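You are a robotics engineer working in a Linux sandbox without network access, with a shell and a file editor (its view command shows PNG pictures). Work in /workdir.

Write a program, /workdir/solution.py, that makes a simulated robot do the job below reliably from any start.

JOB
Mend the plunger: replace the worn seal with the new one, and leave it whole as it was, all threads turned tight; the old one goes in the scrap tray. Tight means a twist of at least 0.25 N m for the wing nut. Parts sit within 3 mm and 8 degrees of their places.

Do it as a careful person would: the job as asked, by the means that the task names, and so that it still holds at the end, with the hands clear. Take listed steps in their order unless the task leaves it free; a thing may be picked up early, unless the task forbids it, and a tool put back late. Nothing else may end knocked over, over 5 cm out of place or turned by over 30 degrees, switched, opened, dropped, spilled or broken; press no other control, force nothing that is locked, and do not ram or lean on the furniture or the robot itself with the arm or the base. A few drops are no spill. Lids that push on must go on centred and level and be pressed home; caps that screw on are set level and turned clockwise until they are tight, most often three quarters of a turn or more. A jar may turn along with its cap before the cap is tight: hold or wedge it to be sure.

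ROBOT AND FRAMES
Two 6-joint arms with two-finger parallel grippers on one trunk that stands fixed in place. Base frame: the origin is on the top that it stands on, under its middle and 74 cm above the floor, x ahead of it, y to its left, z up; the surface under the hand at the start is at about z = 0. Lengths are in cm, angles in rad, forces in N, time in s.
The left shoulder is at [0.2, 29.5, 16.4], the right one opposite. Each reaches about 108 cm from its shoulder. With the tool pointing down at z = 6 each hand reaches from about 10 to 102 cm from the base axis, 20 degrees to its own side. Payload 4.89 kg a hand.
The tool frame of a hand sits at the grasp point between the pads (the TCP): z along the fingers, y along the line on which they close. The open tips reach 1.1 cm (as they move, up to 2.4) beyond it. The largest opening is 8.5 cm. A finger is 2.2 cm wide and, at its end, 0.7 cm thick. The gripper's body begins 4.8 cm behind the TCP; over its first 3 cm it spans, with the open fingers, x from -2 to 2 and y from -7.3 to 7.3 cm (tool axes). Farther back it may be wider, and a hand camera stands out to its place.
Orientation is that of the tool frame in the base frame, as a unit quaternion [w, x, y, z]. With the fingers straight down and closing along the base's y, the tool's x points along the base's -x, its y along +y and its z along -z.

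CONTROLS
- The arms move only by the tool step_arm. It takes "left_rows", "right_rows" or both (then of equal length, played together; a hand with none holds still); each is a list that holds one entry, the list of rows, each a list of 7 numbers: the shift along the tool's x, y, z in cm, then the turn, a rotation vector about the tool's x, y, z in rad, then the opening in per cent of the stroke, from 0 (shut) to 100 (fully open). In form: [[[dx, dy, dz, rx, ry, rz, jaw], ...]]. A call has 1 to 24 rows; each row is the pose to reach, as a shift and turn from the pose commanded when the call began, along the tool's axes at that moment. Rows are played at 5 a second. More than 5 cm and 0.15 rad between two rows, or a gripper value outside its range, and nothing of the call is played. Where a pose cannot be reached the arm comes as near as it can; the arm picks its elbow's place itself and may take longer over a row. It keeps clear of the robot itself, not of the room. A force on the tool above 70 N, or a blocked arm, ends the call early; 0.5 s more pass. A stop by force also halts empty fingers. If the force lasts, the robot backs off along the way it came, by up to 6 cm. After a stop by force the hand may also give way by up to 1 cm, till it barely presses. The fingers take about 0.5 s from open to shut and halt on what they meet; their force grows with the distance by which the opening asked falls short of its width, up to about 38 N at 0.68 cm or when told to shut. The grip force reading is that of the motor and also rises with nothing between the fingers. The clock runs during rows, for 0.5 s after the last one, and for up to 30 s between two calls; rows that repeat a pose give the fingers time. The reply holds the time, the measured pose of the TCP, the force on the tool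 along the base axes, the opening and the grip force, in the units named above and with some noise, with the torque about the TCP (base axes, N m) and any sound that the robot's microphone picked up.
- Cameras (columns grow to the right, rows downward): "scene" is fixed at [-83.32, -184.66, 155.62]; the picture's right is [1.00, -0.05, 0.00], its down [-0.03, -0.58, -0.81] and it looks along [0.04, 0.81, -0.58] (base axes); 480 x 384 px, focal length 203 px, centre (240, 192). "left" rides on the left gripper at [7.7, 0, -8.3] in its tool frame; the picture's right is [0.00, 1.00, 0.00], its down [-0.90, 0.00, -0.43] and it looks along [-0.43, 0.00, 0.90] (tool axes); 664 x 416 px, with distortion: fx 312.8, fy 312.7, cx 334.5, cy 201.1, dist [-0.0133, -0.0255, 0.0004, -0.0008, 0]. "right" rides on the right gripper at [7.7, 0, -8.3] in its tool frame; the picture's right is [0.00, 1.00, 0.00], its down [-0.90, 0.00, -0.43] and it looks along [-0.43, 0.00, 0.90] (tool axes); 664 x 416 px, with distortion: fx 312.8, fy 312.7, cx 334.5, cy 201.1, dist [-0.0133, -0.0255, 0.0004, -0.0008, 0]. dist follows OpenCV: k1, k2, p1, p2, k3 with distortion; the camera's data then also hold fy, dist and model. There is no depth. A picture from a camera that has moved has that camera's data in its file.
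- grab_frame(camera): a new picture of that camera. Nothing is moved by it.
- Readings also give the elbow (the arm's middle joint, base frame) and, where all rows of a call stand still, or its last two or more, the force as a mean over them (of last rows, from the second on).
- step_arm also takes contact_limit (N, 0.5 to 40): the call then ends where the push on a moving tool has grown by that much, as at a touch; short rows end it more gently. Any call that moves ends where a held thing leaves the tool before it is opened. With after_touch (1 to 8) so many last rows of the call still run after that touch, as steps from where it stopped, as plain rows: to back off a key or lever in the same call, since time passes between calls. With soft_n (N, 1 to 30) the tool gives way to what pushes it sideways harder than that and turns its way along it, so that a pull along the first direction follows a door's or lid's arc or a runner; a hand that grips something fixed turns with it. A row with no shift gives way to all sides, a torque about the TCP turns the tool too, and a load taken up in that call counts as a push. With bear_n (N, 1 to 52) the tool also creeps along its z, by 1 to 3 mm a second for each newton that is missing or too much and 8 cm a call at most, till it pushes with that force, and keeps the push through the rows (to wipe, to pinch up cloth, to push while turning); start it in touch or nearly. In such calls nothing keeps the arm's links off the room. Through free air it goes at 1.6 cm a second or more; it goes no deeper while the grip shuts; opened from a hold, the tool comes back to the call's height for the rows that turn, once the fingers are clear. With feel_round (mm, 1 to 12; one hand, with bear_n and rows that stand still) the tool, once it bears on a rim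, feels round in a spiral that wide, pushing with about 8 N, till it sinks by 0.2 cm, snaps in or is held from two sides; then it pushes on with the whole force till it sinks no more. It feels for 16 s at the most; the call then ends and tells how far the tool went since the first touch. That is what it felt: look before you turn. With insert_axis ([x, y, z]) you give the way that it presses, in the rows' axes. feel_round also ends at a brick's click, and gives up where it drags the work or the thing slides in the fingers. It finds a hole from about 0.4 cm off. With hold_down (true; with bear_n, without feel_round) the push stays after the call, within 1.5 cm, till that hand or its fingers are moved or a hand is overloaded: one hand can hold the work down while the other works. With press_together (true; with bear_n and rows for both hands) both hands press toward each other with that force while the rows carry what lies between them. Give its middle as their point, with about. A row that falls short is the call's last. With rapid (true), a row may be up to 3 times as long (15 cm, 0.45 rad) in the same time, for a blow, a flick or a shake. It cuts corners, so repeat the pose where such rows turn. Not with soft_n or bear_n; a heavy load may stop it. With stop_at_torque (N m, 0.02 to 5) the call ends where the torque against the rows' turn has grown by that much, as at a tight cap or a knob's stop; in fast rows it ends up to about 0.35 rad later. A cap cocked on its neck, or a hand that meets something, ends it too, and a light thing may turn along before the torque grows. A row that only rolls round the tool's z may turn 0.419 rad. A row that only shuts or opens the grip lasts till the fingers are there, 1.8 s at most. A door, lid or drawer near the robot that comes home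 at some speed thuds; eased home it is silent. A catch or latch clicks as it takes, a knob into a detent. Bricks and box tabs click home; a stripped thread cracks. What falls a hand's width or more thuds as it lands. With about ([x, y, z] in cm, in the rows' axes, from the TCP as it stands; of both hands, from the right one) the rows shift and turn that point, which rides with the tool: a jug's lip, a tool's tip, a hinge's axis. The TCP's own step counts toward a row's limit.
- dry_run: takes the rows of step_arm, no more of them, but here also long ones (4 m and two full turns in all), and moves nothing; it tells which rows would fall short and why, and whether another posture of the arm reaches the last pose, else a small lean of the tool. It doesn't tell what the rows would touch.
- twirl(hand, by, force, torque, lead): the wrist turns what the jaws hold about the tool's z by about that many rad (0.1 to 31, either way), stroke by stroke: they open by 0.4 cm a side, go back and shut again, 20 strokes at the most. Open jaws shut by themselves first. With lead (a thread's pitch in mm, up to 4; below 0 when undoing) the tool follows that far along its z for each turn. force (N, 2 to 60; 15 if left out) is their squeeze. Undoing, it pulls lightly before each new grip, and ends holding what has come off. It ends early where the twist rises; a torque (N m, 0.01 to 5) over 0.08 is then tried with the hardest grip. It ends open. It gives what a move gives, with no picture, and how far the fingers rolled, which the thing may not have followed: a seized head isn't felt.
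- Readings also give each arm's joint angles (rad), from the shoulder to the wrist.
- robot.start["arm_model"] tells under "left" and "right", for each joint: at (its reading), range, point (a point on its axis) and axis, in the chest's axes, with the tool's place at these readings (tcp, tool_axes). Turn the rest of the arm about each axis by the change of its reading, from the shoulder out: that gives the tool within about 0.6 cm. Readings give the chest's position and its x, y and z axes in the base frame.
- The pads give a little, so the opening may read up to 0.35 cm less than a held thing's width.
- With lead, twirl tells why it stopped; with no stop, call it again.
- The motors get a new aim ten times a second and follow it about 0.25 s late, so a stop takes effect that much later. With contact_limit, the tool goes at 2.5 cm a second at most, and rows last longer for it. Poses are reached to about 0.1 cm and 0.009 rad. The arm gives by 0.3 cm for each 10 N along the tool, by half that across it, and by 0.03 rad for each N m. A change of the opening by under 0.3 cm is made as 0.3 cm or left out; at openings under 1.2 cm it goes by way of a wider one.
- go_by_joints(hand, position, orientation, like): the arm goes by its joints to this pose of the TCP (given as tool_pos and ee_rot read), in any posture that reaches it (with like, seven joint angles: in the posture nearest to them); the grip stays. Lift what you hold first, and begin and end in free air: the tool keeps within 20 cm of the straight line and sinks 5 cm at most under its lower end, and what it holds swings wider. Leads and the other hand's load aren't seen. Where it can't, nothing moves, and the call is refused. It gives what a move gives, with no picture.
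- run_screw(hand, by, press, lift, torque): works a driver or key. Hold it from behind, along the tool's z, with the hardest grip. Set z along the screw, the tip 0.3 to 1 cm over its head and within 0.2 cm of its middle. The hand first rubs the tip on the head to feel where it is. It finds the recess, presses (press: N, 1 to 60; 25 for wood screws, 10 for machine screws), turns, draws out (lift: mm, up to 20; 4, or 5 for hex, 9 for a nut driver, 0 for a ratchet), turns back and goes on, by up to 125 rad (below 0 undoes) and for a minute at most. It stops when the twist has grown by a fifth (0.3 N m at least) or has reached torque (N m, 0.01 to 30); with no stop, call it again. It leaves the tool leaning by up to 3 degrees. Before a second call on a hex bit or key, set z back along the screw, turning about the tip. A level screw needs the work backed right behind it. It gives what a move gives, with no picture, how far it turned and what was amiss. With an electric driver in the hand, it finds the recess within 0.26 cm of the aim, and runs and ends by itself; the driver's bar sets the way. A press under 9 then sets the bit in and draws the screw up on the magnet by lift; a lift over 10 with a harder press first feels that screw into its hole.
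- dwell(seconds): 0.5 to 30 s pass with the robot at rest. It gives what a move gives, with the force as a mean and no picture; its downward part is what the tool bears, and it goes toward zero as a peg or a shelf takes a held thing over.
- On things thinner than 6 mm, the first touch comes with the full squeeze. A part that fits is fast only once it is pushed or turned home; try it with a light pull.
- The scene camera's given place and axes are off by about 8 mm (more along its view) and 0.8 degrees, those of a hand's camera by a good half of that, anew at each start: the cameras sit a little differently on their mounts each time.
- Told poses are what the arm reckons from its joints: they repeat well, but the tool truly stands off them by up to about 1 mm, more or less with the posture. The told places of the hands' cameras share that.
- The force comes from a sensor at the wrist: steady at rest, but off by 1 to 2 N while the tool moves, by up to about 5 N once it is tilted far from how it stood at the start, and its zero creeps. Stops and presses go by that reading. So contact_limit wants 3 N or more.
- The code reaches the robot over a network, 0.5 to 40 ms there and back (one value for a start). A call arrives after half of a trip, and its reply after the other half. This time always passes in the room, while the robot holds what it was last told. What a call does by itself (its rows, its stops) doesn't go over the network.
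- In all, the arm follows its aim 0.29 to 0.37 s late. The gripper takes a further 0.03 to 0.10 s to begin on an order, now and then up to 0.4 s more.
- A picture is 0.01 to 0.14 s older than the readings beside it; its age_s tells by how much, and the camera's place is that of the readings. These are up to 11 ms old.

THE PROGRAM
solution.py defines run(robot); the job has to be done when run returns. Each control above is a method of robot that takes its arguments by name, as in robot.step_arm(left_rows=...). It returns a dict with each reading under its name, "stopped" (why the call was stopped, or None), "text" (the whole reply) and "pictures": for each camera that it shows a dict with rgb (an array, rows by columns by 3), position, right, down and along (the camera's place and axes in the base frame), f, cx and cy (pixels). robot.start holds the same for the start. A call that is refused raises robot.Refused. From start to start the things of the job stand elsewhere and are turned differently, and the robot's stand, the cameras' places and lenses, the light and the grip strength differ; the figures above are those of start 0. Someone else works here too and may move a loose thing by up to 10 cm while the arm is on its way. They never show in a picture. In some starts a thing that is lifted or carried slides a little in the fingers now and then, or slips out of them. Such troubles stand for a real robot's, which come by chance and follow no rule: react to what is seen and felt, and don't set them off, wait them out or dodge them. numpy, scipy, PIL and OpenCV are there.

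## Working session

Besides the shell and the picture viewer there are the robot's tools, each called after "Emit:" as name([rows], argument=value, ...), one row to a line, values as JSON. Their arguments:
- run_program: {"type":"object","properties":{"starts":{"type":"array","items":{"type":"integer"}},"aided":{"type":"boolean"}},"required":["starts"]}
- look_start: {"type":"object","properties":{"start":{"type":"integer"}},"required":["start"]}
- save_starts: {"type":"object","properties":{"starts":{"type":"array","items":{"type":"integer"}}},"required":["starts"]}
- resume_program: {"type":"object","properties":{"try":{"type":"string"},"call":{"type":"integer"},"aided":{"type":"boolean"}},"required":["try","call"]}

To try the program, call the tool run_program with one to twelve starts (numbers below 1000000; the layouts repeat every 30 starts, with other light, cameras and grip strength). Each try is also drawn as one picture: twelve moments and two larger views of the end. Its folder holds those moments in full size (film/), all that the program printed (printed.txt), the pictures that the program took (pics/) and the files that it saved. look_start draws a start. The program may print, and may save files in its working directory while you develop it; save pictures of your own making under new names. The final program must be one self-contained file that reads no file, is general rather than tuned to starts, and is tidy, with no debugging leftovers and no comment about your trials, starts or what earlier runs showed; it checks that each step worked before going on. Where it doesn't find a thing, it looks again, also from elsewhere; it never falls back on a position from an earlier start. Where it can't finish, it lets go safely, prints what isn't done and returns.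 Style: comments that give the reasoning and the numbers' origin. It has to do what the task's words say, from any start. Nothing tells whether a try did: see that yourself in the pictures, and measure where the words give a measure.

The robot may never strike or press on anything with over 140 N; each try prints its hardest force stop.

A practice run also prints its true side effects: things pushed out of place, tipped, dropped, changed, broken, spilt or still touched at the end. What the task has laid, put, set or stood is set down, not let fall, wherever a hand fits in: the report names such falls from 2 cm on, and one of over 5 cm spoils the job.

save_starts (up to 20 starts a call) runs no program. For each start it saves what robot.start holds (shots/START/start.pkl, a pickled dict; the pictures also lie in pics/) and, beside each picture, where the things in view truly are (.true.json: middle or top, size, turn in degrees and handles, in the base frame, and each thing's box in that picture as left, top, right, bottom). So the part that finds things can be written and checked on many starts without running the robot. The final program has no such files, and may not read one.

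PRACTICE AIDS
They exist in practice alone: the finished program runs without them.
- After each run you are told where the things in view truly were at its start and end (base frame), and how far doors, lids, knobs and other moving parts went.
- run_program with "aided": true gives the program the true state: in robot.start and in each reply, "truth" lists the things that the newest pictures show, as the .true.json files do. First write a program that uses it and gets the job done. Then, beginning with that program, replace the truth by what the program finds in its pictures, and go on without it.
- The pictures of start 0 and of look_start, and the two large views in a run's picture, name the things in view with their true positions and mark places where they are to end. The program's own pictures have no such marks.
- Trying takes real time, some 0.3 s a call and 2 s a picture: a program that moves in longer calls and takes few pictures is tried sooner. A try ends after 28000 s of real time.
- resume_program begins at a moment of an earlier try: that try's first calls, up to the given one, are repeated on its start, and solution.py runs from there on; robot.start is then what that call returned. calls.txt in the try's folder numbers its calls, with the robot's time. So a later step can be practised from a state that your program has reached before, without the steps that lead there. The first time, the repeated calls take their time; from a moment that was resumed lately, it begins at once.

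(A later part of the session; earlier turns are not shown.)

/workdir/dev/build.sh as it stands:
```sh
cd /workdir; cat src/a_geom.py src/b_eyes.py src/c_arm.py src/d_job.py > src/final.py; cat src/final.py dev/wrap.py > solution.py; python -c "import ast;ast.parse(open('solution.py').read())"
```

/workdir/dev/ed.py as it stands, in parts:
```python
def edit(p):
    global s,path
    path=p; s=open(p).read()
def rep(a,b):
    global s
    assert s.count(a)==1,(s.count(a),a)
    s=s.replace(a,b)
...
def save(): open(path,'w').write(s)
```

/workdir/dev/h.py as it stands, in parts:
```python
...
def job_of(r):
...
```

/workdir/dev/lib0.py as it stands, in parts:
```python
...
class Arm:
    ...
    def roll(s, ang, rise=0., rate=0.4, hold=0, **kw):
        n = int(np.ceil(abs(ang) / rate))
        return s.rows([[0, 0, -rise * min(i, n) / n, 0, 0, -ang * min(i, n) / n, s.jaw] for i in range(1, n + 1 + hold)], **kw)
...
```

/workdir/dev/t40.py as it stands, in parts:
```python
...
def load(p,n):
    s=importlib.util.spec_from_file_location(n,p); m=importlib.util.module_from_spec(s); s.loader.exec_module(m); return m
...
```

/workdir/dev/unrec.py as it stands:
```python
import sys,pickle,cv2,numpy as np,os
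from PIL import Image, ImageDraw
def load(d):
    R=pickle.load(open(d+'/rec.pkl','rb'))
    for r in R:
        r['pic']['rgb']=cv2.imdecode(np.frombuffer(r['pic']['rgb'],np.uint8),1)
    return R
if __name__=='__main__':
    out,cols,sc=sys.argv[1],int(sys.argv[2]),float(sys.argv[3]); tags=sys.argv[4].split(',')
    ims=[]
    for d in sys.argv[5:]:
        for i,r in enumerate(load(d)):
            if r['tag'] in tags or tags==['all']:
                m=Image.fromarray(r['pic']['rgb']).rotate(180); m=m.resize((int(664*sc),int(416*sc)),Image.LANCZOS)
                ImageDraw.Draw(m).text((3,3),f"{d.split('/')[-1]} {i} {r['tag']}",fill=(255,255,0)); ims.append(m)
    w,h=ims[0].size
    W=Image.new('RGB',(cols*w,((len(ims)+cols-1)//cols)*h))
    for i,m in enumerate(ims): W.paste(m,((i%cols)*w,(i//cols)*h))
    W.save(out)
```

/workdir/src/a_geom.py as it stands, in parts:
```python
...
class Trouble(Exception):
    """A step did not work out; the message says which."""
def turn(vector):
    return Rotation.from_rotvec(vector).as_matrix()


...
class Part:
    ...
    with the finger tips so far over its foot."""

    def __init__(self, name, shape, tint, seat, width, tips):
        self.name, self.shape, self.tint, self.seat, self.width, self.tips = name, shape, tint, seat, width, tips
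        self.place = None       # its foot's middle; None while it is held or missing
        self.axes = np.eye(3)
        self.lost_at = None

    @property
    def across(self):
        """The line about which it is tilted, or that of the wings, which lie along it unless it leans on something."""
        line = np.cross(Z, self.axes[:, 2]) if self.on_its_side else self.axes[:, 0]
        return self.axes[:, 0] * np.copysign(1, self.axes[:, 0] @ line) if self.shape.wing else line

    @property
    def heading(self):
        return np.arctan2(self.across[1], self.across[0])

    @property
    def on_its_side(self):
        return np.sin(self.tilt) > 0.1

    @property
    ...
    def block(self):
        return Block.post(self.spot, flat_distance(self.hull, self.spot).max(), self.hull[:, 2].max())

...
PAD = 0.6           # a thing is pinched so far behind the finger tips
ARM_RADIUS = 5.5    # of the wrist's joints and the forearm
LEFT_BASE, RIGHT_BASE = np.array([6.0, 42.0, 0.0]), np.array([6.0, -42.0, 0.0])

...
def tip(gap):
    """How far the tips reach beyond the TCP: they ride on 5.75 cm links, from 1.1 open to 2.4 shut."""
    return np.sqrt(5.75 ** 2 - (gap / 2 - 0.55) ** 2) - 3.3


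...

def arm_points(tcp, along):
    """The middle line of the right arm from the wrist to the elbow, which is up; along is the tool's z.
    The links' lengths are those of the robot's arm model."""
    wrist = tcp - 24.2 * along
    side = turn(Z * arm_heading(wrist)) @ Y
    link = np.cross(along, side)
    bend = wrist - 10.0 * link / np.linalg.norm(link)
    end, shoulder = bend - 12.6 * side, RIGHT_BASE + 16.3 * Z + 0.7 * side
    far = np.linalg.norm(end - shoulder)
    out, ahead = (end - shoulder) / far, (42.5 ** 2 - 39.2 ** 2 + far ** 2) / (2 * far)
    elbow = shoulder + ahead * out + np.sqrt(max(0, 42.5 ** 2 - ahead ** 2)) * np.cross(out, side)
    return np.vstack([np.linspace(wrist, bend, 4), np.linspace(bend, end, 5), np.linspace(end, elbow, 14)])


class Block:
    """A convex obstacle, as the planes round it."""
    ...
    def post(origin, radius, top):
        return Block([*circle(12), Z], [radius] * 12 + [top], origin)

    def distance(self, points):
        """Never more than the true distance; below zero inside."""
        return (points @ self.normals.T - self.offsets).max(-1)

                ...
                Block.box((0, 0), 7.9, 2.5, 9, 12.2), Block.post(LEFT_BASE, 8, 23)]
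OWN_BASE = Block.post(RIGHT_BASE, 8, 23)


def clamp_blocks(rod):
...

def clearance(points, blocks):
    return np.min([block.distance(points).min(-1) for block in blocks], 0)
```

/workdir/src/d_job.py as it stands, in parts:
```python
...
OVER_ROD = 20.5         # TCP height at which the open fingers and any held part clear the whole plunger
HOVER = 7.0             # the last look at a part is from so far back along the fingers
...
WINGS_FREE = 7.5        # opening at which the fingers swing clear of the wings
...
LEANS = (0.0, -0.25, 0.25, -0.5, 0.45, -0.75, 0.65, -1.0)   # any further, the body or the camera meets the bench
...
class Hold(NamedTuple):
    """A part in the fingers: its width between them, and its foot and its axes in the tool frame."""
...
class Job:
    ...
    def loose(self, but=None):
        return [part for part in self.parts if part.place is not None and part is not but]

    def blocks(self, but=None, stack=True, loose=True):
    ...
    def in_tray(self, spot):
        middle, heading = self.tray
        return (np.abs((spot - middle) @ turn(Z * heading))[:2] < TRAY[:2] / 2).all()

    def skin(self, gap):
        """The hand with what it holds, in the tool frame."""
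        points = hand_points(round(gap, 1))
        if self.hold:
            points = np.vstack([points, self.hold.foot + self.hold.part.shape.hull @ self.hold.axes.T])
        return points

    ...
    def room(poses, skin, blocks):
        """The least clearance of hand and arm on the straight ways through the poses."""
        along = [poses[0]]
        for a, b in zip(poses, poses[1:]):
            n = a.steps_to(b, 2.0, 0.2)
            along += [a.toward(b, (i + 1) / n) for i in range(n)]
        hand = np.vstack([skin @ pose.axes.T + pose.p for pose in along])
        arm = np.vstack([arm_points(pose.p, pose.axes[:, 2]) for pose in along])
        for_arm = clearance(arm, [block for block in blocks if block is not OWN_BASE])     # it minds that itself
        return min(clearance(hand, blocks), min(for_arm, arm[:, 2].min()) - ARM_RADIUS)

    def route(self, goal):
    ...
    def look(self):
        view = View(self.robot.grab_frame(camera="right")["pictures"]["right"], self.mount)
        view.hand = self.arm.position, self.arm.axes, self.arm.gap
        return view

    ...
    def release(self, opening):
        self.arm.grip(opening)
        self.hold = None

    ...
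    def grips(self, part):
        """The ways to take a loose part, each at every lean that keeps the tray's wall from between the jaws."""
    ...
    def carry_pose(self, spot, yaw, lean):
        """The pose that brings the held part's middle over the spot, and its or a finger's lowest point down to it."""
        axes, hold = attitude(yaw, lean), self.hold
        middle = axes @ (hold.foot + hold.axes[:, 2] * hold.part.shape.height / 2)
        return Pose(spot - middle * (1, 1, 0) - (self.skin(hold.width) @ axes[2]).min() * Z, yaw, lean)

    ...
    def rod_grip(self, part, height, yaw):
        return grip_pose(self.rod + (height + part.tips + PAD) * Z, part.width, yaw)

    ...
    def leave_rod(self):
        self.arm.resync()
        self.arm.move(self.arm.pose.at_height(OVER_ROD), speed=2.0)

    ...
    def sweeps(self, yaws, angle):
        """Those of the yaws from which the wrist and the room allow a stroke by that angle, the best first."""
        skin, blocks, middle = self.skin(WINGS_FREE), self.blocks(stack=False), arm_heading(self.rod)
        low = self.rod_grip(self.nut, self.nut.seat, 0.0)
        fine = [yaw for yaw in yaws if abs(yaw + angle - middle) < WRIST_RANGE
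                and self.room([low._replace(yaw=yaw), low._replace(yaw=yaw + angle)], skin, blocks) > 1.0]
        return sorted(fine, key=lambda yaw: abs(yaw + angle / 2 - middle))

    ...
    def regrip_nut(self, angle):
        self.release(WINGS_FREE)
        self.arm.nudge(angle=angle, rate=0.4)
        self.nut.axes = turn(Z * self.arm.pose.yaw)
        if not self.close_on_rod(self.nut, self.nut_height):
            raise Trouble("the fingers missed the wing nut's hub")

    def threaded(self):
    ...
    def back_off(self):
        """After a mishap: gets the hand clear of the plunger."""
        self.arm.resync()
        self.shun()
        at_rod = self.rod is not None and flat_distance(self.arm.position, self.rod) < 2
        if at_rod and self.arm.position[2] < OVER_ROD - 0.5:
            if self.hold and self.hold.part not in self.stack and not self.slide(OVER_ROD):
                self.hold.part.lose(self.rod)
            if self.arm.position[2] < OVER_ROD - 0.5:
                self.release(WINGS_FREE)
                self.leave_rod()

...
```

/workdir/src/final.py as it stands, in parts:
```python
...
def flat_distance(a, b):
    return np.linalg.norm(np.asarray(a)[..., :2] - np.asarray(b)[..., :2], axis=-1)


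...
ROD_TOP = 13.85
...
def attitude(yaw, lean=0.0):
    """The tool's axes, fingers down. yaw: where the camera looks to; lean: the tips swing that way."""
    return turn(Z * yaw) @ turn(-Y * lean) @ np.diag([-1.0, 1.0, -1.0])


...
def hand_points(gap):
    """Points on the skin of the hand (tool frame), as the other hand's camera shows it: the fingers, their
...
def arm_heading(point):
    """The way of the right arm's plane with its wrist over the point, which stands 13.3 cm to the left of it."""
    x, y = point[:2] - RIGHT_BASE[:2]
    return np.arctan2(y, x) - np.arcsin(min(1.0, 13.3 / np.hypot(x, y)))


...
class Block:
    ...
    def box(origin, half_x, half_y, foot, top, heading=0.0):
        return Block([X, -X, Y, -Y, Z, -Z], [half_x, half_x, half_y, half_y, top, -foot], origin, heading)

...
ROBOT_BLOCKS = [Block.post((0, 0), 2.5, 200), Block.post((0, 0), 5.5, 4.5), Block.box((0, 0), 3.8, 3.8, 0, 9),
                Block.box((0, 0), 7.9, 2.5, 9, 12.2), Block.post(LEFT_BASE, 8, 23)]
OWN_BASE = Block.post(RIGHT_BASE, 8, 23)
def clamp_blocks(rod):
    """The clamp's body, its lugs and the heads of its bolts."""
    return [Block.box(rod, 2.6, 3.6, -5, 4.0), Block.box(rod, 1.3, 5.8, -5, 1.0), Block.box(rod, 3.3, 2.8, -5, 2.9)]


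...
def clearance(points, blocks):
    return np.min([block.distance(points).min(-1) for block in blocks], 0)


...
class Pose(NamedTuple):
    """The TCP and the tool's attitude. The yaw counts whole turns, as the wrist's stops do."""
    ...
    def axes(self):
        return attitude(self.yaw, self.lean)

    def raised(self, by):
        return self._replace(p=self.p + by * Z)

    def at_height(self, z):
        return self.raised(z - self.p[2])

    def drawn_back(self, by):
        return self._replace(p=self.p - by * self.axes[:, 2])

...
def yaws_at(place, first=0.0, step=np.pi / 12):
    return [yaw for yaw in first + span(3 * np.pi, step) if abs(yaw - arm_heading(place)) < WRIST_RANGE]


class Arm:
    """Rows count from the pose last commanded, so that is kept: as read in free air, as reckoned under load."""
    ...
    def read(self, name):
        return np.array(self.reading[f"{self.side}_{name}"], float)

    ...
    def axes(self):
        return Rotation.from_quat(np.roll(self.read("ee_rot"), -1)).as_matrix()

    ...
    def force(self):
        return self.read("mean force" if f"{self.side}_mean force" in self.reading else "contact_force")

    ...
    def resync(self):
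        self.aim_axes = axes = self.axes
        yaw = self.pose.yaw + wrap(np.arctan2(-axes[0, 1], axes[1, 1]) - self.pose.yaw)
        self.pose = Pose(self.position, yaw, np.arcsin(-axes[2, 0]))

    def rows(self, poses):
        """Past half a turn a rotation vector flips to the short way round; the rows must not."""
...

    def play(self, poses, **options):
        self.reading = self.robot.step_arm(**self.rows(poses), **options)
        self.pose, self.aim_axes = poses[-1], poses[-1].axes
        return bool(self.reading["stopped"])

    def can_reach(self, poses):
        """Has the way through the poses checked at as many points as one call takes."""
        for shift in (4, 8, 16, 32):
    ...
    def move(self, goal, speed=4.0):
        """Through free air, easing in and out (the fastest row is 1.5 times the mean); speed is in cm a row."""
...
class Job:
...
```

```bash
cd /workdir; grep -lE "blocked|leant|hardest press" runs/*/log.txt data/*/log.txt 2>/dev/null | tr '\n' ' '; echo; grep -hE "blocked|leant|hardest press" runs/*/log.txt 2>/dev/null | cut -c1-260 | head -20; ls runs/*/log.txt | wc -l; ls runs/045_start167 runs/045_start167/pics runs/045_start167/film; cat runs/040_start167/printed.txt
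```

```text
runs/021_start19/log.txt runs/021_start28/log.txt data/021_start19/log.txt data/021_start28/log.txt 
[148 305]   stop: row 9 (right hand): the arm was blocked (forearm on somethin [49.88, 27.37, 6.35] [0.2, 0.1, -1.8] gap 4.0 the right forearm leant on something, up to 72 N hardest press of base, trunk or arm so far: 72 N stops so far: 1
[149 306]   stop:  [49.48, 26.95, 11.07] [0.5, -0.3, -2.2] gap 4.0 the right forearm leant on something, up to 10 N hardest press of base, trunk or arm so far: 72 N stops so far: 1
[151 309]   stop:  [49.49, 26.96, 27.04] [0.0, -0.4, -2.7] gap 4.0 hardest press of base, trunk or arm so far: 72 N stops so far: 1
[152 314]   stop:  [23.95, 10.52, 27.05] [0.6, 0.3, -2.2] gap 4.0 hardest press of base, trunk or arm so far: 72 N stops so far: 1
[153 317]   stop:  [23.93, 10.49, 8.19] [0.5, -0.1, -1.7] gap 4.0 hardest press of base, trunk or arm so far: 72 N stops so far: 1
[155 319]   stop:  [23.95, 10.49, 4.71] [0.2, 0.0, -1.9] gap 4.0 hardest press of base, trunk or arm so far: 72 N stops so far: 1
[156 322]   stop: row 8 touch; the commanded pose now lies on the row's line,  [24.02, 10.51, 4.31] [0.4, -0.4, -1.9] gap 4.0 hardest press of base, trunk or arm so far: 72 N stops so far: 1
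[157 323]   stop:  [24.02, 10.51, 4.31] [0.3, -0.1, 0.8] gap 5.68 hardest press of base, trunk or arm so far: 72 N stops so far: 1
[158 325]   stop:  [23.98, 10.5, 11.29] [-0.1, 0.0, 0.3] gap 5.68 hardest press of base, trunk or arm so far: 72 N stops so far: 1
[160 327]   stop:  [23.97, 10.57, 20.53] [0.4, 0.0, 0.0] gap 6.8 hardest press of base, trunk or arm so far: 72 N stops so far: 1
[161 329]   stop:  [15.11, 2.88, 20.47] [0.4, -0.1, 0.5] gap 6.8 hardest press of base, trunk or arm so far: 72 N stops so far: 1
[162 330]   stop:  [15.04, 2.92, 18.55] [0.4, -0.2, 0.2] gap 6.8 hardest press of base, trunk or arm so far: 72 N stops so far: 1
[163 335]   stop:  [15.03, 2.92, 10.69] [0.4, 0.0, 0.7] gap 6.8 hardest press of base, trunk or arm so far: 72 N stops so far: 1
[164 338]   stop:  [15.05, 2.93, 9.24] [0.6, 0.0, 0.6] gap 6.8 hardest press of base, trunk or arm so far: 72 N stops so far: 1
[165 339]   stop:  [15.05, 2.93, 9.27] [0.1, 0.0, 1.3] gap 5.19 hardest press of base, trunk or arm so far: 72 N stops so far: 1
[167 344]   stop:  [15.07, 2.9, 17.77] [0.4, 0.1, 0.2] gap 5.19 hardest press of base, trunk or arm so far: 72 N stops so far: 1
[168 347]   stop:  [15.06, 2.95, 20.5] [0.8, -0.1, 0.2] gap 5.19 hardest press of base, trunk or arm so far: 72 N stops so far: 1
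[170 350]   stop:  [6.22, 21.21, 20.46] [0.1, -0.1, 0.5] gap 5.19 hardest press of base, trunk or arm so far: 72 N stops so far: 1
[171 352]   stop:  [6.23, 21.27, 15.06] [0.6, 0.0, 0.9] gap 5.19 hardest press of base, trunk or arm so far: 72 N stops so far: 1
[173 354]   stop:  [5.69, 22.03, 7.1] [0.6, -0.1, 1.1] gap 5.19 hardest press of base, trunk or arm so far: 72 N stops so far: 1
61
runs/045_start167:
calls.txt
film
film.png
printed.txt
solution.py

runs/045_start167/film:
00_370s.png
01_370s.png
02_370s.png
03_370s.png
04_370s.png
05_370s.png
06_375s.png
07_375s.png
08_375s.png
09_375s.png
10_375s.png
11_375s.png
Mishap: the new seal did not come down where it should.
Done: the new seal is in, the wing nut tight and the worn seal in the scrap tray.ls: cannot access 'runs/045_start167/pics': No such file or directory
```

View /workdir/runs/045_start167/film.png

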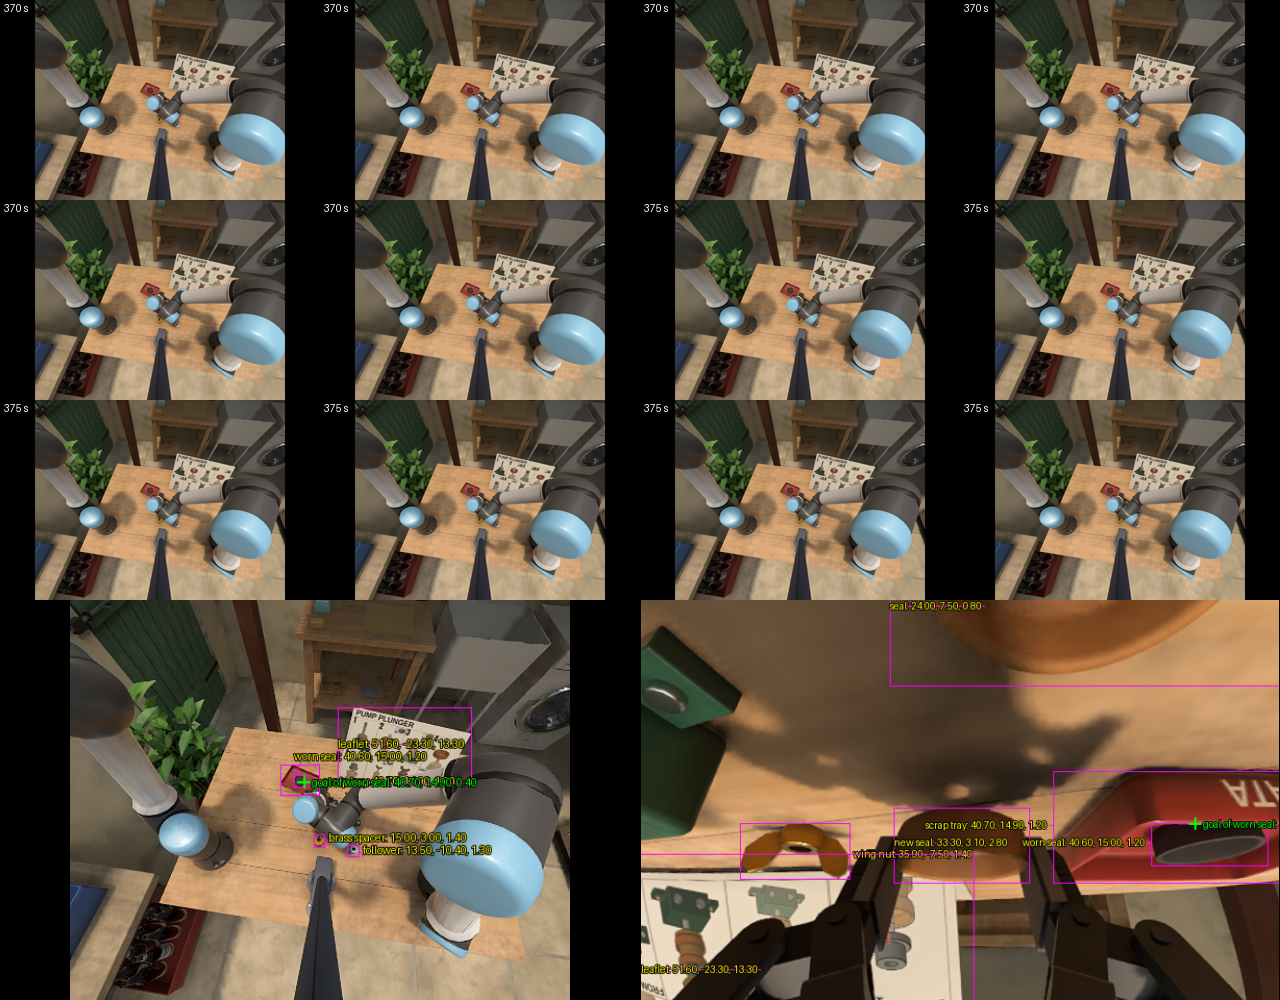

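```bash
cd /workdir; cat > solution.py <<'EOF'
def run(robot):
    s = robot.start
    print({k: s[k] for k in ("right_tool_pos", "right_ee_rot", "right_joint angles", "right_elbow", "chest position") if k in s})
    print(list(s))
EOF
python - <<'EOF'
import pickle,glob
f=sorted(glob.glob('/workdir/shots/*/start.pkl'))[0]; s=pickle.load(open(f,'rb')); print(f)
m=s['arm_model']['right']
print(m if not isinstance(m,dict) else '\n'.join(f'{k}: {v}' for k,v in m.items()))
print(s['chest position'])
EOF
```

```text
/workdir/shots/0/start.pkl
at: [-0.42865, -0.01606, 0.0, 1.44723, 1.43187, 1.57062, -0.429]
range: [[-2.96706, 2.96706], [-1.65806, 1.95477], [0.0, 0.0], [0.03491, 2.86234], [-1.15192, 4.76475], [-2.96706, 2.96706], [-3.05433, 3.05433]]
point: [[6.0, -42.0, 0.0], [11.74, -29.45, 0.0], [11.74, -29.45, 0.0], [5.67, -41.08, 42.5], [40.98, -57.21, 47.96], [46.25, -45.66, 47.96], [55.36, -49.82, 37.97]]
axis: [[0.0, 0.0, 1.0], [0.4156, 0.9095, 0.0], [0.0, 0.0, 0.0], [0.4156, 0.9095, 0.0], [-0.4156, -0.9095, 0.0], [-0.9095, 0.4156, -0.0009], [0.0009, -0.0001, -1.0]]
slides: [False, False, False, False, False, False, False]
tcp: [55.37, -49.82, 23.76]
tool_axes: [[-1.0, -0.0003, -0.0009], [-0.0003, 1.0, -0.0001], [0.0009, -0.0001, -1.0]]
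[0.03, 0.01, 16.41]
```

Emit:
resume_program(try="040_start167", call=175)

```text
start 167: the program ran to its end; ended at 373 s after 0 calls; force stops 0; side effects: pp low is still touched; picture: runs/046_start167/film.png
truly, at the start (base frame, cm): new seal middle [26.8, -18.5, 0.8], turned -130.0 degrees; brass spacer middle [25.0, -7.0, 8.4], turned -90.0 degrees; seal middle [25.0, -7.0, 10.6], turned -90.0 degrees; follower middle [25.0, -7.0, 11.5], turned -90.0 degrees; wing nut middle [25.0, -7.0, 14.2], turned -90.0 degrees; worn seal middle [25.0, -7.0, 7.4], turned -90.0 degrees; scrap tray top [40.7, 14.9, 0.4], turned -108.0 degrees; leaflet middle [51.6, -23.3, 13.3], turned -99.0 degrees; scrap tray middle [40.7, 14.9, 1.2], turned -108.0 degrees
truly, at the end (base frame, cm): new seal middle [33.1, 3.0, 1.5], turned 109.0 degrees; brass spacer middle [15.0, 3.0, 1.4], turned 15.0 degrees; seal middle [24.0, 7.5, 0.8], turned -90.0 degrees; follower middle [13.5, -10.4, 1.3], turned -90.0 degrees; wing nut middle [35.9, -7.5, 1.4], turned -123.0 degrees; worn seal middle [40.6, 15.0, 1.2], turned -122.0 degrees; scrap tray top [40.7, 14.9, 0.4], turned -108.0 degrees; scrap tray middle [40.7, 14.9, 1.2], turned -108.0 degrees; leaflet middle [51.6, -23.3, 13.3], turned -99.0 degrees
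{'right_tool_pos': [32.46, 3.2, 3.17], 'right_ee_rot': [0.314, 0.126, 0.94, -0.042], 'right_joint angles': [1.054, 0.464, 0.0, 2.145, 2.794, 2.194, 1.26], 'right_elbow': [14.79, -25.1, 54.41], 'chest position': [0.01, -0.02, 16.4]}
['stopped', 'text', 'time', 'left_tool_pos', 'left_ee_rot', 'left_contact_force', 'left_wrist_torque', 'left_finger_gap', 'left_finger_force', 'left_joint angles', 'left_elbow', 'right_tool_pos', 'right_ee_rot', 'right_contact_force', 'right_wrist_torque', 'right_finger_gap', 'right_finger_force', 'right_joint angles', 'right_elbow', "right joints allow a turn about the tool's z of", 'chest position', 'chest axes', 'head pan, tilt', 'pictures', 'arm_model']
```

```bash
cd /workdir; cp src/final.py solution.py; cmp src/final.py solution.py && echo restored
```

```text
restored
```

```bash
cd /workdir; cat > dev/t41.py <<'EOF'
import pickle,sys,numpy as np
sys.path.insert(0,'src'); import final as F
from scipy.spatial.transform import Rotation as R
np.set_printoptions(precision=1,suppress=True,linewidth=160)
m=pickle.load(open('shots/0/start.pkl','rb'))['arm_model']['right']
def fk(q):
    P=np.array(m['point']+[m['tcp']],float); A=np.array(m['axis'],float); T=np.array(m['tool_axes'])
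    for i in range(7):
        if not A[i].any(): continue
        r=F.turn(A[i]*(q[i]-m['at'][i])); P[i+1:]=(P[i+1:]-P[i])@r.T+P[i]; A[i+1:]=A[i+1:]@r.T
    return P+(0,0,16.4),A
if __name__=='__main__':
    P,A=fk([1.054,0.464,0.0,2.145,2.794,2.194,1.26]); print(P); print(A)
    ax=R.from_quat(np.roll([0.314,0.126,0.94,-0.042],-1)).as_matrix(); tcp=np.array([32.46,3.2,3.17])
    print('lean',np.arcsin(-ax[2,0]),'yaw',np.arctan2(-ax[0,1],ax[1,1]))
    pts=F.arm_points(tcp,ax[:,2]); print(pts[[0,3,4,8,9,10,11,12,22]])
    top=np.array([25,-7,13.85]); print('to rod top',np.linalg.norm(pts-top,axis=1))
    print('model',F.Block.post((25,-7),0.6,13.85).distance(pts))
EOF
python dev/t41.py
```

```text
[[  6.  -42.   16.4]
 [ -6.  -35.2  16.4]
 [ -6.  -35.2  16.4]
 [ 14.8 -25.1  54.4]
 [ 24.6  -7.8  20.6]
 [ 13.6  -1.5  20.6]
 [ 24.3   5.4  14.5]
 [ 32.5   3.2   3.2]]
[[ 0.   0.   1. ]
 [-0.9  0.5  0. ]
 [ 0.   0.   0. ]
 [-0.9  0.5 -0. ]
 [ 0.9 -0.5 -0. ]
 [-0.5 -0.9 -0.2]
 [ 0.6 -0.2 -0.8]]
lean 0.6447549041484556 yaw -0.26644047211861344
[[ 18.4   7.   22.5]
 [ 13.6  -1.5  20.7]
 [ 13.6  -1.5  20.7]
 [ 24.6  -7.7  20.7]
 [ 24.6  -7.7  20.7]
 [ 23.8  -9.1  23.3]
 [ 23.  -10.4  25.9]
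 [ 22.3 -11.8  28.5]
 [ 14.7 -25.2  54.4]]
to rod top [17.7 16.  14.9 14.4 14.4 11.7  9.4  7.6  6.9  6.9  9.7 12.7 15.6 18.6 21.6 24.6 27.6 30.6 33.6 36.6 39.6 42.6 45.6]
model [14.8 13.2 12.  12.  12.   8.9  6.8  6.8  6.8  6.8  9.4 12.  14.6 17.2 19.8 22.4 25.  27.6 30.2 32.7 35.3 37.9 40.5]
```

```bash
cd /workdir; cat > dev/e17.py <<'EOF'

np.set_printoptions(precision=2, suppress=True, linewidth=200)
def run(robot):
    arm = Arm(robot, "right"); arm.opening = 4.2
    print([l for l in robot.start["text"].split("\n") if "lean" in l and "forearm" in l])
    home = arm.pose
    for shift in ((0, 0, 0), (4, 0, 0), (2, 0, 0), (0, -2, 0), (0, 2, 0), (-2, 0, 0)):
        arm.move(arm.pose.at_height(home.p[2] + 2.5), speed=1.0)
        arm.move(home._replace(p=home.p + shift + 2.5 * Z), speed=1.0)
        arm.move(arm.pose.at_height(home.p[2] + 1.0), speed=0.5)
        note = "free"
        while arm.pose.p[2] > home.p[2] - 0.6:
            arm.play([arm.pose.raised(-0.05)] * 2)
            hit = [l for l in arm.reading["text"].split("\n") if "leant" in l]
            if hit or arm.reading["stopped"]:
                note = hit; break
        end = arm_points(arm.position, arm.axes[:, 2])[8]
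        print(shift, "tcp", arm.position, "wrist end - rod top", end - (25, -7, 13.85), note, arm.force)
        arm.resync()
    arm.move(arm.pose.at_height(home.p[2] + 2.5), speed=1.0)
EOF
cat src/final.py dev/e17.py > solution.py
```

```text
(no output)
```

Emit:
resume_program(try="040_start167", call=175)

```text
start 167: the program ran to its end; ended at 549 s after 158 calls; force stops 0; side effects: pp low is still touched; picture: runs/047_start167/film.png
truly, at the start (base frame, cm): new seal middle [26.8, -18.5, 0.8], turned -130.0 degrees; brass spacer middle [25.0, -7.0, 8.4], turned -90.0 degrees; seal middle [25.0, -7.0, 10.6], turned -90.0 degrees; follower middle [25.0, -7.0, 11.5], turned -90.0 degrees; wing nut middle [25.0, -7.0, 14.2], turned -90.0 degrees; worn seal middle [25.0, -7.0, 7.4], turned -90.0 degrees; scrap tray top [40.7, 14.9, 0.4], turned -108.0 degrees; leaflet middle [51.6, -23.3, 13.3], turned -99.0 degrees; scrap tray middle [40.7, 14.9, 1.2], turned -108.0 degrees
truly, at the end (base frame, cm): new seal middle [31.1, 3.1, 3.9], turned 109.0 degrees; brass spacer middle [15.0, 3.0, 1.4], turned 15.0 degrees; seal middle [24.0, 7.5, 0.8], turned -90.0 degrees; follower middle [13.5, -10.4, 1.3], turned -90.0 degrees; wing nut middle [35.9, -7.5, 1.4], turned -123.0 degrees; worn seal middle [40.6, 15.0, 1.2], turned -122.0 degrees; scrap tray top [40.7, 14.9, 0.4], turned -108.0 degrees; scrap tray middle [40.7, 14.9, 1.2], turned -108.0 degrees; leaflet middle [51.6, -23.3, 13.3], turned -99.0 degrees
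[]
(0, 0, 0) tcp [32.45  3.16  3.19] wrist end - rod top [-0.52 -0.67  6.79] ['the right forearm leant on something, up to 21 N'] [-0.1  0.1  2. ]
(4, 0, 0) tcp [36.48  3.23  3.16] wrist end - rod top [ 2.53 -1.08  6.26] ['the right forearm leant on something, up to 16 N'] [-0.8 -0.7  1.5]
(2, 0, 0) tcp [34.52  3.27  3.36] wrist end - rod top [ 1.08 -0.78  6.74] ['the right forearm leant on something, up to 5 N'] [ 0.  -0.3  1.9]
(0, -2, 0) tcp [32.47  1.21  3.04] wrist end - rod top [-0.84 -2.78  6.43] ['the right forearm leant on something, up to 26 N'] [-0.6 -0.4  1.6]
(0, 2, 0) tcp [32.45  5.23  2.86] wrist end - rod top [-0.16  1.19  6.65] ['the right forearm leant on something, up to 10 N'] [-0.9 -0.2  2. ]
(-2, 0, 0) tcp [30.45  3.22  2.82] wrist end - rod top [-2.03 -0.55  6.63] ['the right forearm leant on something, up to 15 N'] [-0.4 -0.4  1.4]
```

```bash
cd /workdir; cp src/final.py solution.py; cmp src/final.py solution.py && echo restored
```

```text
restored
```

```bash
cd /workdir; cat > dev/e18.py <<'EOF'

np.set_printoptions(precision=2, suppress=True, linewidth=200)
def run(robot):
    job = Job(robot); arm = job.arm; arm.opening = 4.0
    arm.pose = arm.pose._replace(yaw=0.0); arm.resync()
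    rod = np.array([25, -7, 0.0]); top = rod + ROD_TOP * Z
    others = ROBOT_BLOCKS + clamp_blocks(rod) + [Block.box((52, -23.3), 13, 25, 0, 27, -0.16)]
    post = [Block.post(rod, 0.6, ROD_TOP), Block.post(rod, 2.4, 6.6)]
    arm.move(arm.pose.at_height(32.0))
    for name, pick in (("wrist1 mid", lambda P, p, a: P[5]), ("bend", lambda P, p, a: P[3]), ("wrist2 mid", lambda P, p, a: (P[0] + P[3]) / 2),
                       ("wrist", lambda P, p, a: P[0]), ("flange", lambda P, p, a: p - 17 * a)):
        best = None
        for yaw, lean in itertools.product(np.arange(-2, 3.6, 0.3), (-1.4, -1.1, -0.8, 0.8, 1.1, 1.4)):
            a = attitude(yaw, lean)[:, 2]; p = rod + 20 * Z + 20 * a
            for _ in range(30):
                p = p + 0.7 * (top + 4.0 * Z - pick(arm_points(p, a), p, a))
            P = arm_points(p, a); t = pick(P, p, a)
            if not np.linalg.norm(t - top - 4 * Z) < 0.05 or abs(yaw - arm_heading(p)) > 2.4: continue
            hand = hand_points(4.0) @ attitude(yaw, lean).T + p; low = hand[hand_points(4.0)[:, 2] > -12]
            score = min(hand[:, 2].min() - 3, clearance(hand, others + [OWN_BASE]), clearance(low, post), clearance(P, others) - 7, P[:, 2].min() - 8,
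                        np.linalg.norm(P[9:] - top, axis=1).min() - 6.8, 3) - 1.5 * max(0, t[2] - P[:9][flat_distance(P[:9], t) < 6][:, 2].min(initial=99))
            if best is None or score > best[0]:
                goal = Pose(p, yaw, lean)
                if arm.can_reach([goal.raised(22), goal.raised(4), goal]): best = score, goal
        score, goal = best
        if score < 0.5: print(name, "no pose", score); continue
        arm.move(arm.pose.at_height(max(arm.pose.p[2], goal.p[2] + 22))); arm.move(goal.raised(22)); arm.move(goal.raised(3.4), speed=2.0)
        note = "free"
        while arm.pose.p[2] > goal.p[2] - 0.3:
            arm.play([arm.pose.raised(-0.06)] * 2)
            hit = [l for l in arm.reading["text"].split("\n") if "leant" in l]
            if hit or arm.reading["stopped"] or abs(arm.force[2] - arm.unloaded) > 4:
                note = hit; break
        a = arm.axes[:, 2]; P = arm_points(arm.position, a)
        print(name, "score %.1f" % score, "yaw, lean", np.array(goal[1:]), "target - top", pick(P, arm.position, a) - top, "all", np.linalg.norm(P[:10] - top, axis=1), note, arm.force)
        arm.resync(); arm.move(arm.pose.raised(22))
EOF
cat src/final.py dev/e18.py > solution.py
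```

```text
(no output)
```

Emit:
resume_program(try="040_start167", call=158)

```text
start 167: the program ran to its end; ended at 606 s after 260 calls; force stops 0; side effects: none; picture: runs/048_start167/film.png
truly, at the start (base frame, cm): new seal middle [26.8, -18.5, 0.8], turned -130.0 degrees; brass spacer middle [25.0, -7.0, 8.4], turned -90.0 degrees; seal middle [25.0, -7.0, 10.6], turned -90.0 degrees; follower middle [25.0, -7.0, 11.5], turned -90.0 degrees; wing nut middle [25.0, -7.0, 14.2], turned -90.0 degrees; worn seal middle [25.0, -7.0, 7.4], turned -90.0 degrees; scrap tray top [40.7, 14.9, 0.4], turned -108.0 degrees; leaflet middle [51.6, -23.3, 13.3], turned -99.0 degrees; scrap tray middle [40.7, 14.9, 1.2], turned -108.0 degrees
truly, at the end (base frame, cm): new seal middle [26.8, -18.5, 0.8], turned -130.0 degrees; brass spacer middle [15.0, 3.0, 1.4], turned 15.0 degrees; seal middle [24.0, 7.5, 0.8], turned -90.0 degrees; follower middle [13.5, -10.4, 1.3], turned -90.0 degrees; wing nut middle [35.9, -7.5, 1.4], turned -123.0 degrees; scrap tray top [40.7, 14.9, 0.4], turned -108.0 degrees; scrap tray middle [40.7, 14.9, 1.2], turned -108.0 degrees
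wrist1 mid score 1.4 yaw, lean [1.  1.4] target - top [-0.06 -0.03  5.73] all [15.99 12.75  9.57  6.55  6.55  5.73  6.53  8.5  11.03 11.03] ['the right forearm leant on something, up to 15 N'] [-2.4  0.  -0.5]
bend no pose -0.5624124754834625
wrist2 mid score 0.9 yaw, lean [-0.8 -1.1] target - top [-0.1   0.28  3.93] all [ 6.25  4.22  4.33  6.48  6.48  7.08  8.84 11.23 13.92 13.92] free [-1.9 -0.6 -2. ]
wrist score 1.9 yaw, lean [ 0.4 -1.1] target - top [-0.23 -0.19  4.27] all [ 4.28  7.45 10.71 14.01 14.01 14.36 15.36 16.89 18.83 18.83] ['the right wrist leant on something, up to 13 N'] [-1.  -1.9 -0.5]
flange score 3.0 yaw, lean [-1.1 -1.4] target - top [-0.17 -0.    4.  ] all [ 8.8   8.9  10.16 12.23 12.23 14.26 16.64 19.25 22.   22.  ] free [-3.2 -0.2 -0.5]
```

```bash
cd /workdir; cp src/final.py solution.py; cmp src/final.py solution.py && echo restored
```

```text
restored
```

```bash
cd /workdir; cat > /tmp/ed2.py <<'EOF'
exec(open('dev/ed.py').read())
edit('src/a_geom.py')
rep('''ARM_RADIUS = 5.5    # of the wrist's joints and the forearm
''','')
rep('''def arm_points(tcp, along):''','''# The arm's thickness round each of arm_points. Measured by touch, its last link has a radius of 4.3 cm,
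# the one before of 5.75 and the forearm of 6.8: more than they look.
ARM_RADII = np.repeat([4.6, 6.0, 7.1], [4, 5, 14])


def arm_points(tcp, along):''')
rep('''def clearance(points, blocks):
    return np.min([block.distance(points).min(-1) for block in blocks], 0)
''','''def clearance(points, blocks, radii=0.0):
    return min((block.distance(points) - radii).min() for block in blocks)
''')
save()
edit('src/c_arm.py')
rep('''    def play(self, poses, **options):
        self.reading = self.robot.step_arm(**self.rows(poses), **options)
        self.pose, self.aim_axes = poses[-1], poses[-1].axes
''','''    def play(self, poses, **options):
        was_free = not self.leans
        self.reading = self.robot.step_arm(**self.rows(poses), **options)
        self.pose, self.aim_axes = poses[-1], poses[-1].axes
        if was_free and self.leans:
            raise Trouble(f"the {self.side} arm touched something")
''')
rep('''    @property
    def jaw(self):''','''    @property
    def leans(self):
        """The wrist's sensor does not feel what the links touch; only the reply's words tell of it."""
        return "leant on" in self.reading["text"]

    @property
    def jaw(self):''')
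save()
edit('src/d_job.py')
rep('''        arm = np.vstack([arm_points(pose.p, pose.axes[:, 2]) for pose in along])
        for_arm = clearance(arm, [block for block in blocks if block is not OWN_BASE])     # it minds that itself
        return min(clearance(hand, blocks), min(for_arm, arm[:, 2].min()) - ARM_RADIUS)
''','''        arm = np.array([arm_points(pose.p, pose.axes[:, 2]) for pose in along])
        for_arm = [BENCH] + [block for block in blocks if block is not OWN_BASE]      # it minds that itself
        return min(clearance(hand, blocks), clearance(arm, for_arm, ARM_RADII))
''')
rep('''        """After a mishap: gets the hand clear of the plunger."""''','''        """After a mishap: gets the hand clear of the plunger, and the arm off what it touches."""''')
rep('''                self.release(WINGS_FREE)
                self.leave_rod()

    def undone''','''                self.release(WINGS_FREE)
                self.leave_rod()
        elif self.arm.leans:
            self.arm.move(self.arm.pose.raised(4.0), speed=1.0)

    def undone''')
save()
edit('src/a_geom.py')
rep('''OWN_BASE = Block.post(RIGHT_BASE, 8, 23)
''','''OWN_BASE = Block.post(RIGHT_BASE, 8, 23)
BENCH = Block([Z], [0], (0, 0))
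''')
save()
EOF
python /tmp/ed2.py; sh dev/build.sh; cp old/src_038/final.py /tmp/final_old.py; grep -n "clearance(" src/final.py; echo; cat dev/t20.py | head -60; python - <<'EOF'
import pickle; s=pickle.load(open('/workdir/shots/0/start.pkl','rb')); print('text' in s, repr(s.get('text'))[:200])
EOF
ls shots | wc -l; ls shots/19 shots/19/pics; ls data | tail -14 | tr '\n' ' '
```

```text
319:def clearance(points, blocks, radii=0.0):
992:        return min(clearance(hand, blocks), clearance(arm, for_arm, ARM_RADII))
1152:                 if clearance(guess.hull, blocks) < 0.5]
1153:        return max(fits, key=lambda fit: (clearance(fit.core, walls) > -0.15, fit.weakest))
1259:            if clearance(pose.p + between_tips @ pose.axes.T, walls) < 0:

exec(open('dev/h.py').read())
# search for a lost part in the recorded search pictures; args: run dir, part, first, last
d,name=sys.argv[1:3]; R=load('data/'+d); wood=BenchMap(V(R[1],R[-1]['mount']),0.).wood
for i in range(int(sys.argv[3]),min(len(R),int(sys.argv[4]))):
    r=R[i]; j=job_of(r); j.wood=wood; p=j.by[name]; p.place=None; v=V(r); t0=time.time()
    t=[t for t in r['truth'] or [] if t['name']==TN.get(name,name) and 'centre' in t]
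    ok=j.see_part(v,p)
    print(i,ok,*((p.spot,'tilt %.0f roll %.0f m %.2f w %.2f'%(np.degrees(p.tilt),np.degrees(np.arcsin(p.axes[2,0])),Fit(v,p.shape,p.place,p.axes).match,Fit(v,p.shape,p.place,p.axes).weakest)) if ok else ()),t and (t[0]['centre'],t[0]['tilt']),'%.0fs'%(time.time()-t0),flush=True)
True 'time: 0.0\nleft_tool_pos: [55.97, 4.07, 34.27]\nleft_ee_rot: [0.0, 0.0, 1.0, 0.0]\nleft_contact_force: [0.1, -0.3, 0.1]\nleft_wrist_torque: [0.04, 0.02, 0.0]\nleft_finger_gap: 8.52\nleft_finger_force
30
shots/19:
pics
start.pkl

shots/19/pics:
000_left.json
000_left.png
000_left.true.json
000_right.json
000_right.png
000_right.true.json
000_scene.json
000_scene.png
000_scene.true.json
c24 c25 c26 c27 c28 c29 c3 c4 c5 c6 c7 c8 c9 r0a 
```

```bash
cd /workdir; cat dev/h.py; ls -d data/0*_start* | sed 's/data\///' | tr '\n' ' '
```

```text
import sys,time; sys.path.insert(0,'dev')
exec(open('src/final.py').read())
from unrec import load
np.set_printoptions(precision=2,suppress=True,linewidth=200)
SH={'lower seal':SEAL,'upper seal':SEAL,'new seal':SEAL,'spacer':SPACER,'follower':FOLLOWER,'wing nut':NUT}
TN={'lower seal':'worn seal','upper seal':'seal','spacer':'brass spacer'}
def V(r,m=None):
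    v=View(r['pic'],r['mount'] if m is None else m); v.hand=(r['pos'],r['rot'],r['gap']); return v
def crop(r,v,centre,h,size,fits=(),cols=((0,255,255),(255,0,255))):
    u0=v.project(np.array(centre,float)).astype(int)-h; k=size/2/h
    im=cv2.copyMakeBorder(r['pic']['rgb'],400,400,400,400,0)[u0[1]+400:u0[1]+400+2*h,u0[0]+400:u0[0]+400+2*h]
    im=cv2.resize(im,(size,size),interpolation=cv2.INTER_CUBIC)
    for f,c in zip(fits,cols):
        for p in (v.project(f.points+f.place)-u0+.5)*k-.5: cv2.circle(im,tuple(np.round(p).astype(int)),1,c,-1)
    return im[::-1,::-1].copy()
def sheet(T,cols,out='m.png'):
    T=T+[T[0]*0]*(-len(T)%cols); cv2.imwrite(out,np.vstack([np.hstack(T[i:i+cols]) for i in range(0,len(T),cols)])[...,::-1])
class Fake:
    class Refused(Exception): pass
    start=dict(right_tool_pos=[30,-5,20.5],right_ee_rot=[0,0,1,0],right_finger_gap=8.5,left_tool_pos=[56,4,34],left_ee_rot=[0,0,1,0],left_finger_gap=8.5)
def truths(R):
    T={}
    for r in R:
        for t in r['truth'] or []:
            if 'centre' in t: T.setdefault(t['name'],t)
    return T
def job_of(r):
    j=Job(Fake()); j.mount=r['mount']; j.rod=r['rod']; j.tray=r['tray']; j.worn=j.stack[0]; j.worn.tint='grey'; j.wood=r.get('wood')
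    if r['leaflet']: j.leaflet=Block(*r['leaflet'],(0,0))
    j.stack=[p for p in j.parts if p.name in r['stack']]
    for p in j.parts:
        q=r['places'][p.name]
        if isinstance(q,tuple): p.place,p.axes=q
        else: p.place=q
    j.by={p.name:p for p in j.parts}
    return j
017_start1 017_start14 017_start28 017_start3 017_start4 017_start9 021_start1 021_start14 021_start18 021_start19 021_start23 021_start28 021_start4 021_start7 026_start14 026_start18 026_start19 026_start23 026_start24 026_start28 026_start4 026_start7 027_start1 027_start11 027_start18 027_start7 028_start1 028_start11 028_start18 028_start7 035_start14 035_start19 035_start23 035_start28 035_start4 035_start9 036_start0 036_start10 036_start12 036_start2 036_start5 036_start7 037_start10 037_start12 037_start2 037_start23 037_start5 037_start7 038_start31 038_start33 038_start36 038_start38 038_start41 038_start43 038_start45 038_start47 038_start50 038_start51 038_start54 038_start58 
```

```bash
cd /workdir; cat > dev/t42.py <<'EOF'
exec(open('dev/h.py').read())
import glob,re
NEW=ARM_RADII.copy(); dirs={}
for d in sorted(glob.glob('data/0*_start*')):
    if int(d[5:8])>=26: dirs[int(d.split('start')[1])%30]=d
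rng=np.random.default_rng(1)
for L in sorted(dirs)[int(sys.argv[1])::2]:
    R=load(dirs[L]); r=[r for r in R if r['tag']=='scrap'][0]; j=job_of(r); j.arm.can_reach=lambda *a:True
    homes=[p.spot for p in j.loose()]; pts=[]
    while len(pts)<24:
        s=homes[rng.integers(len(homes))]*(1,1,0)+turn(Z*rng.uniform(0,7))@X*rng.uniform(3,10); part=[j.by['new seal'],j.by['spacer'],j.by['follower'],j.nut][len(pts)%4]
        if part.place is None: part.place=np.zeros(3)+(0,90,0)
        if min(b.distance(s+Z) for b in j.blocks(but=part))>part.shape.radius+.3 and not j.in_tray(s): pts.append((part,s,rng.uniform(0,3)))
    out=[]
    for ARM_RADII in (np.full(23,5.5),NEW):
        j.hold=Hold(j.worn,5.2,np.array([0,0,tip(5.2)+.55]),np.diag([-1.,1,-1])); m,h=j.tray; B=j.blocks()
        sc=[j.room([p,p.raised(12)],j.skin(6.2),B) for p in (j.carry_pose(m+.4*Z,y,0) for y in yaws_at(m,h,np.pi/6))]
        sc2=max(j.room([p,p.raised(12)],j.skin(6.2),B) for p in (j.carry_pose(m+.4*Z,y,l) for l in LEANS[:5] for y in yaws_at(m,h,np.pi/6)))
        j.hold=None
        sw=min(len(j.sweeps(yaws_at(j.rod,hd,np.pi),a)) for hd in np.arange(0,3.1,.4) for a in (np.pi,-np.pi,-1.4))
        low=max(j.room([p,p.at_height(OVER_ROD)],j.skin(6.8),j.blocks(stack=False)) for p in (j.rod_grip(j.worn,6.6,y) for y in yaws_at(j.rod)))
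        cal=min(j.room([Pose(j.rod+o,y)],j.skin(8.5),B) for o,y in (((0,0,30),0),((0,0,OVER_ROD),0),((0,0,OVER_ROD),np.pi/2),((3,7,OVER_ROD),np.pi/2),((0,0,OVER_ROD),-np.pi/2)))
        ok=0
        for part,s,hd in pts:
            keep=part.place,part.axes; part.place,part.axes=s,turn(Z*hd); Bb=j.blocks(but=part)
            ok+=any(j.room([c.pose,c.pose.drawn_back(HOVER)],j.skin(c.opening),Bb)>.25 for c in sorted(j.grips(part),key=lambda c:c.cost)); part.place,part.axes=keep
        out.append('scrap %2d %.1f/%.1f sweeps %d low %.1f cal %.1f moved %d/24'%(sum(np.array(sc)>.25),max(sc),sc2,sw,low,cal,ok))
    print(L,' | '.join(out),flush=True)
EOF
(timeout 560 python dev/t42.py 0 > o1.txt 2>&1 &  timeout 560 python dev/t42.py 1 > o2.txt 2>&1; wait); sort -n o1.txt o2.txt
```

```text
                       ~~~~~~~~~~~~~~~~~~~~~~~~~~~~~~~~~~~^^^
                       ~~~~~~~~~~~~~~~~~~~~~~~~~~~~~~~~~~~^^^
    R=load(dirs[L]); r=[r for r in R if r['tag']=='scrap'][0]; j=job_of(r); j.arm.can_reach=lambda *a:True
    R=load(dirs[L]); r=[r for r in R if r['tag']=='scrap'][0]; j=job_of(r); j.arm.can_reach=lambda *a:True
  File "/workdir/dev/t42.py", line 8, in <module>
  File "/workdir/dev/t42.py", line 8, in <module>
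0 scrap 10 1.5/1.6 sweeps 0 low 3.5 cal 5.5 moved 24/24 | scrap 10 1.5/1.6 sweeps 0 low 3.5 cal 5.5 moved 24/24
IndexError: list index out of range
IndexError: list index out of range
Traceback (most recent call last):
Traceback (most recent call last):
1 scrap 11 1.6/1.6 sweeps 0 low 3.5 cal 5.5 moved 24/24 | scrap 11 1.6/1.6 sweeps 0 low 3.5 cal 5.5 moved 24/24
3 scrap 11 1.6/1.6 sweeps 0 low 3.5 cal 5.5 moved 24/24 | scrap 11 1.6/1.6 sweeps 0 low 3.5 cal 5.5 moved 24/24
5 scrap 11 1.6/1.6 sweeps 0 low 3.5 cal 5.5 moved 24/24 | scrap 11 1.6/1.6 sweeps 0 low 3.5 cal 5.5 moved 24/24
7 scrap 10 1.6/1.6 sweeps 0 low 3.5 cal 5.5 moved 24/24 | scrap 10 1.6/1.6 sweeps 0 low 3.5 cal 5.5 moved 24/24
9 scrap 11 1.6/1.6 sweeps 0 low 3.5 cal 5.5 moved 24/24 | scrap 11 1.6/1.6 sweeps 0 low 3.5 cal 5.5 moved 24/24
11 scrap 10 1.6/1.6 sweeps 0 low 3.5 cal 5.5 moved 24/24 | scrap 10 1.6/1.6 sweeps 0 low 3.5 cal 5.5 moved 24/24
13 scrap 10 1.6/1.6 sweeps 0 low 3.5 cal 5.5 moved 24/24 | scrap 10 1.6/1.6 sweeps 0 low 3.5 cal 5.5 moved 24/24
15 scrap 11 1.6/1.6 sweeps 0 low 3.5 cal 5.5 moved 24/24 | scrap 11 1.6/1.6 sweeps 0 low 3.5 cal 5.5 moved 24/24
```

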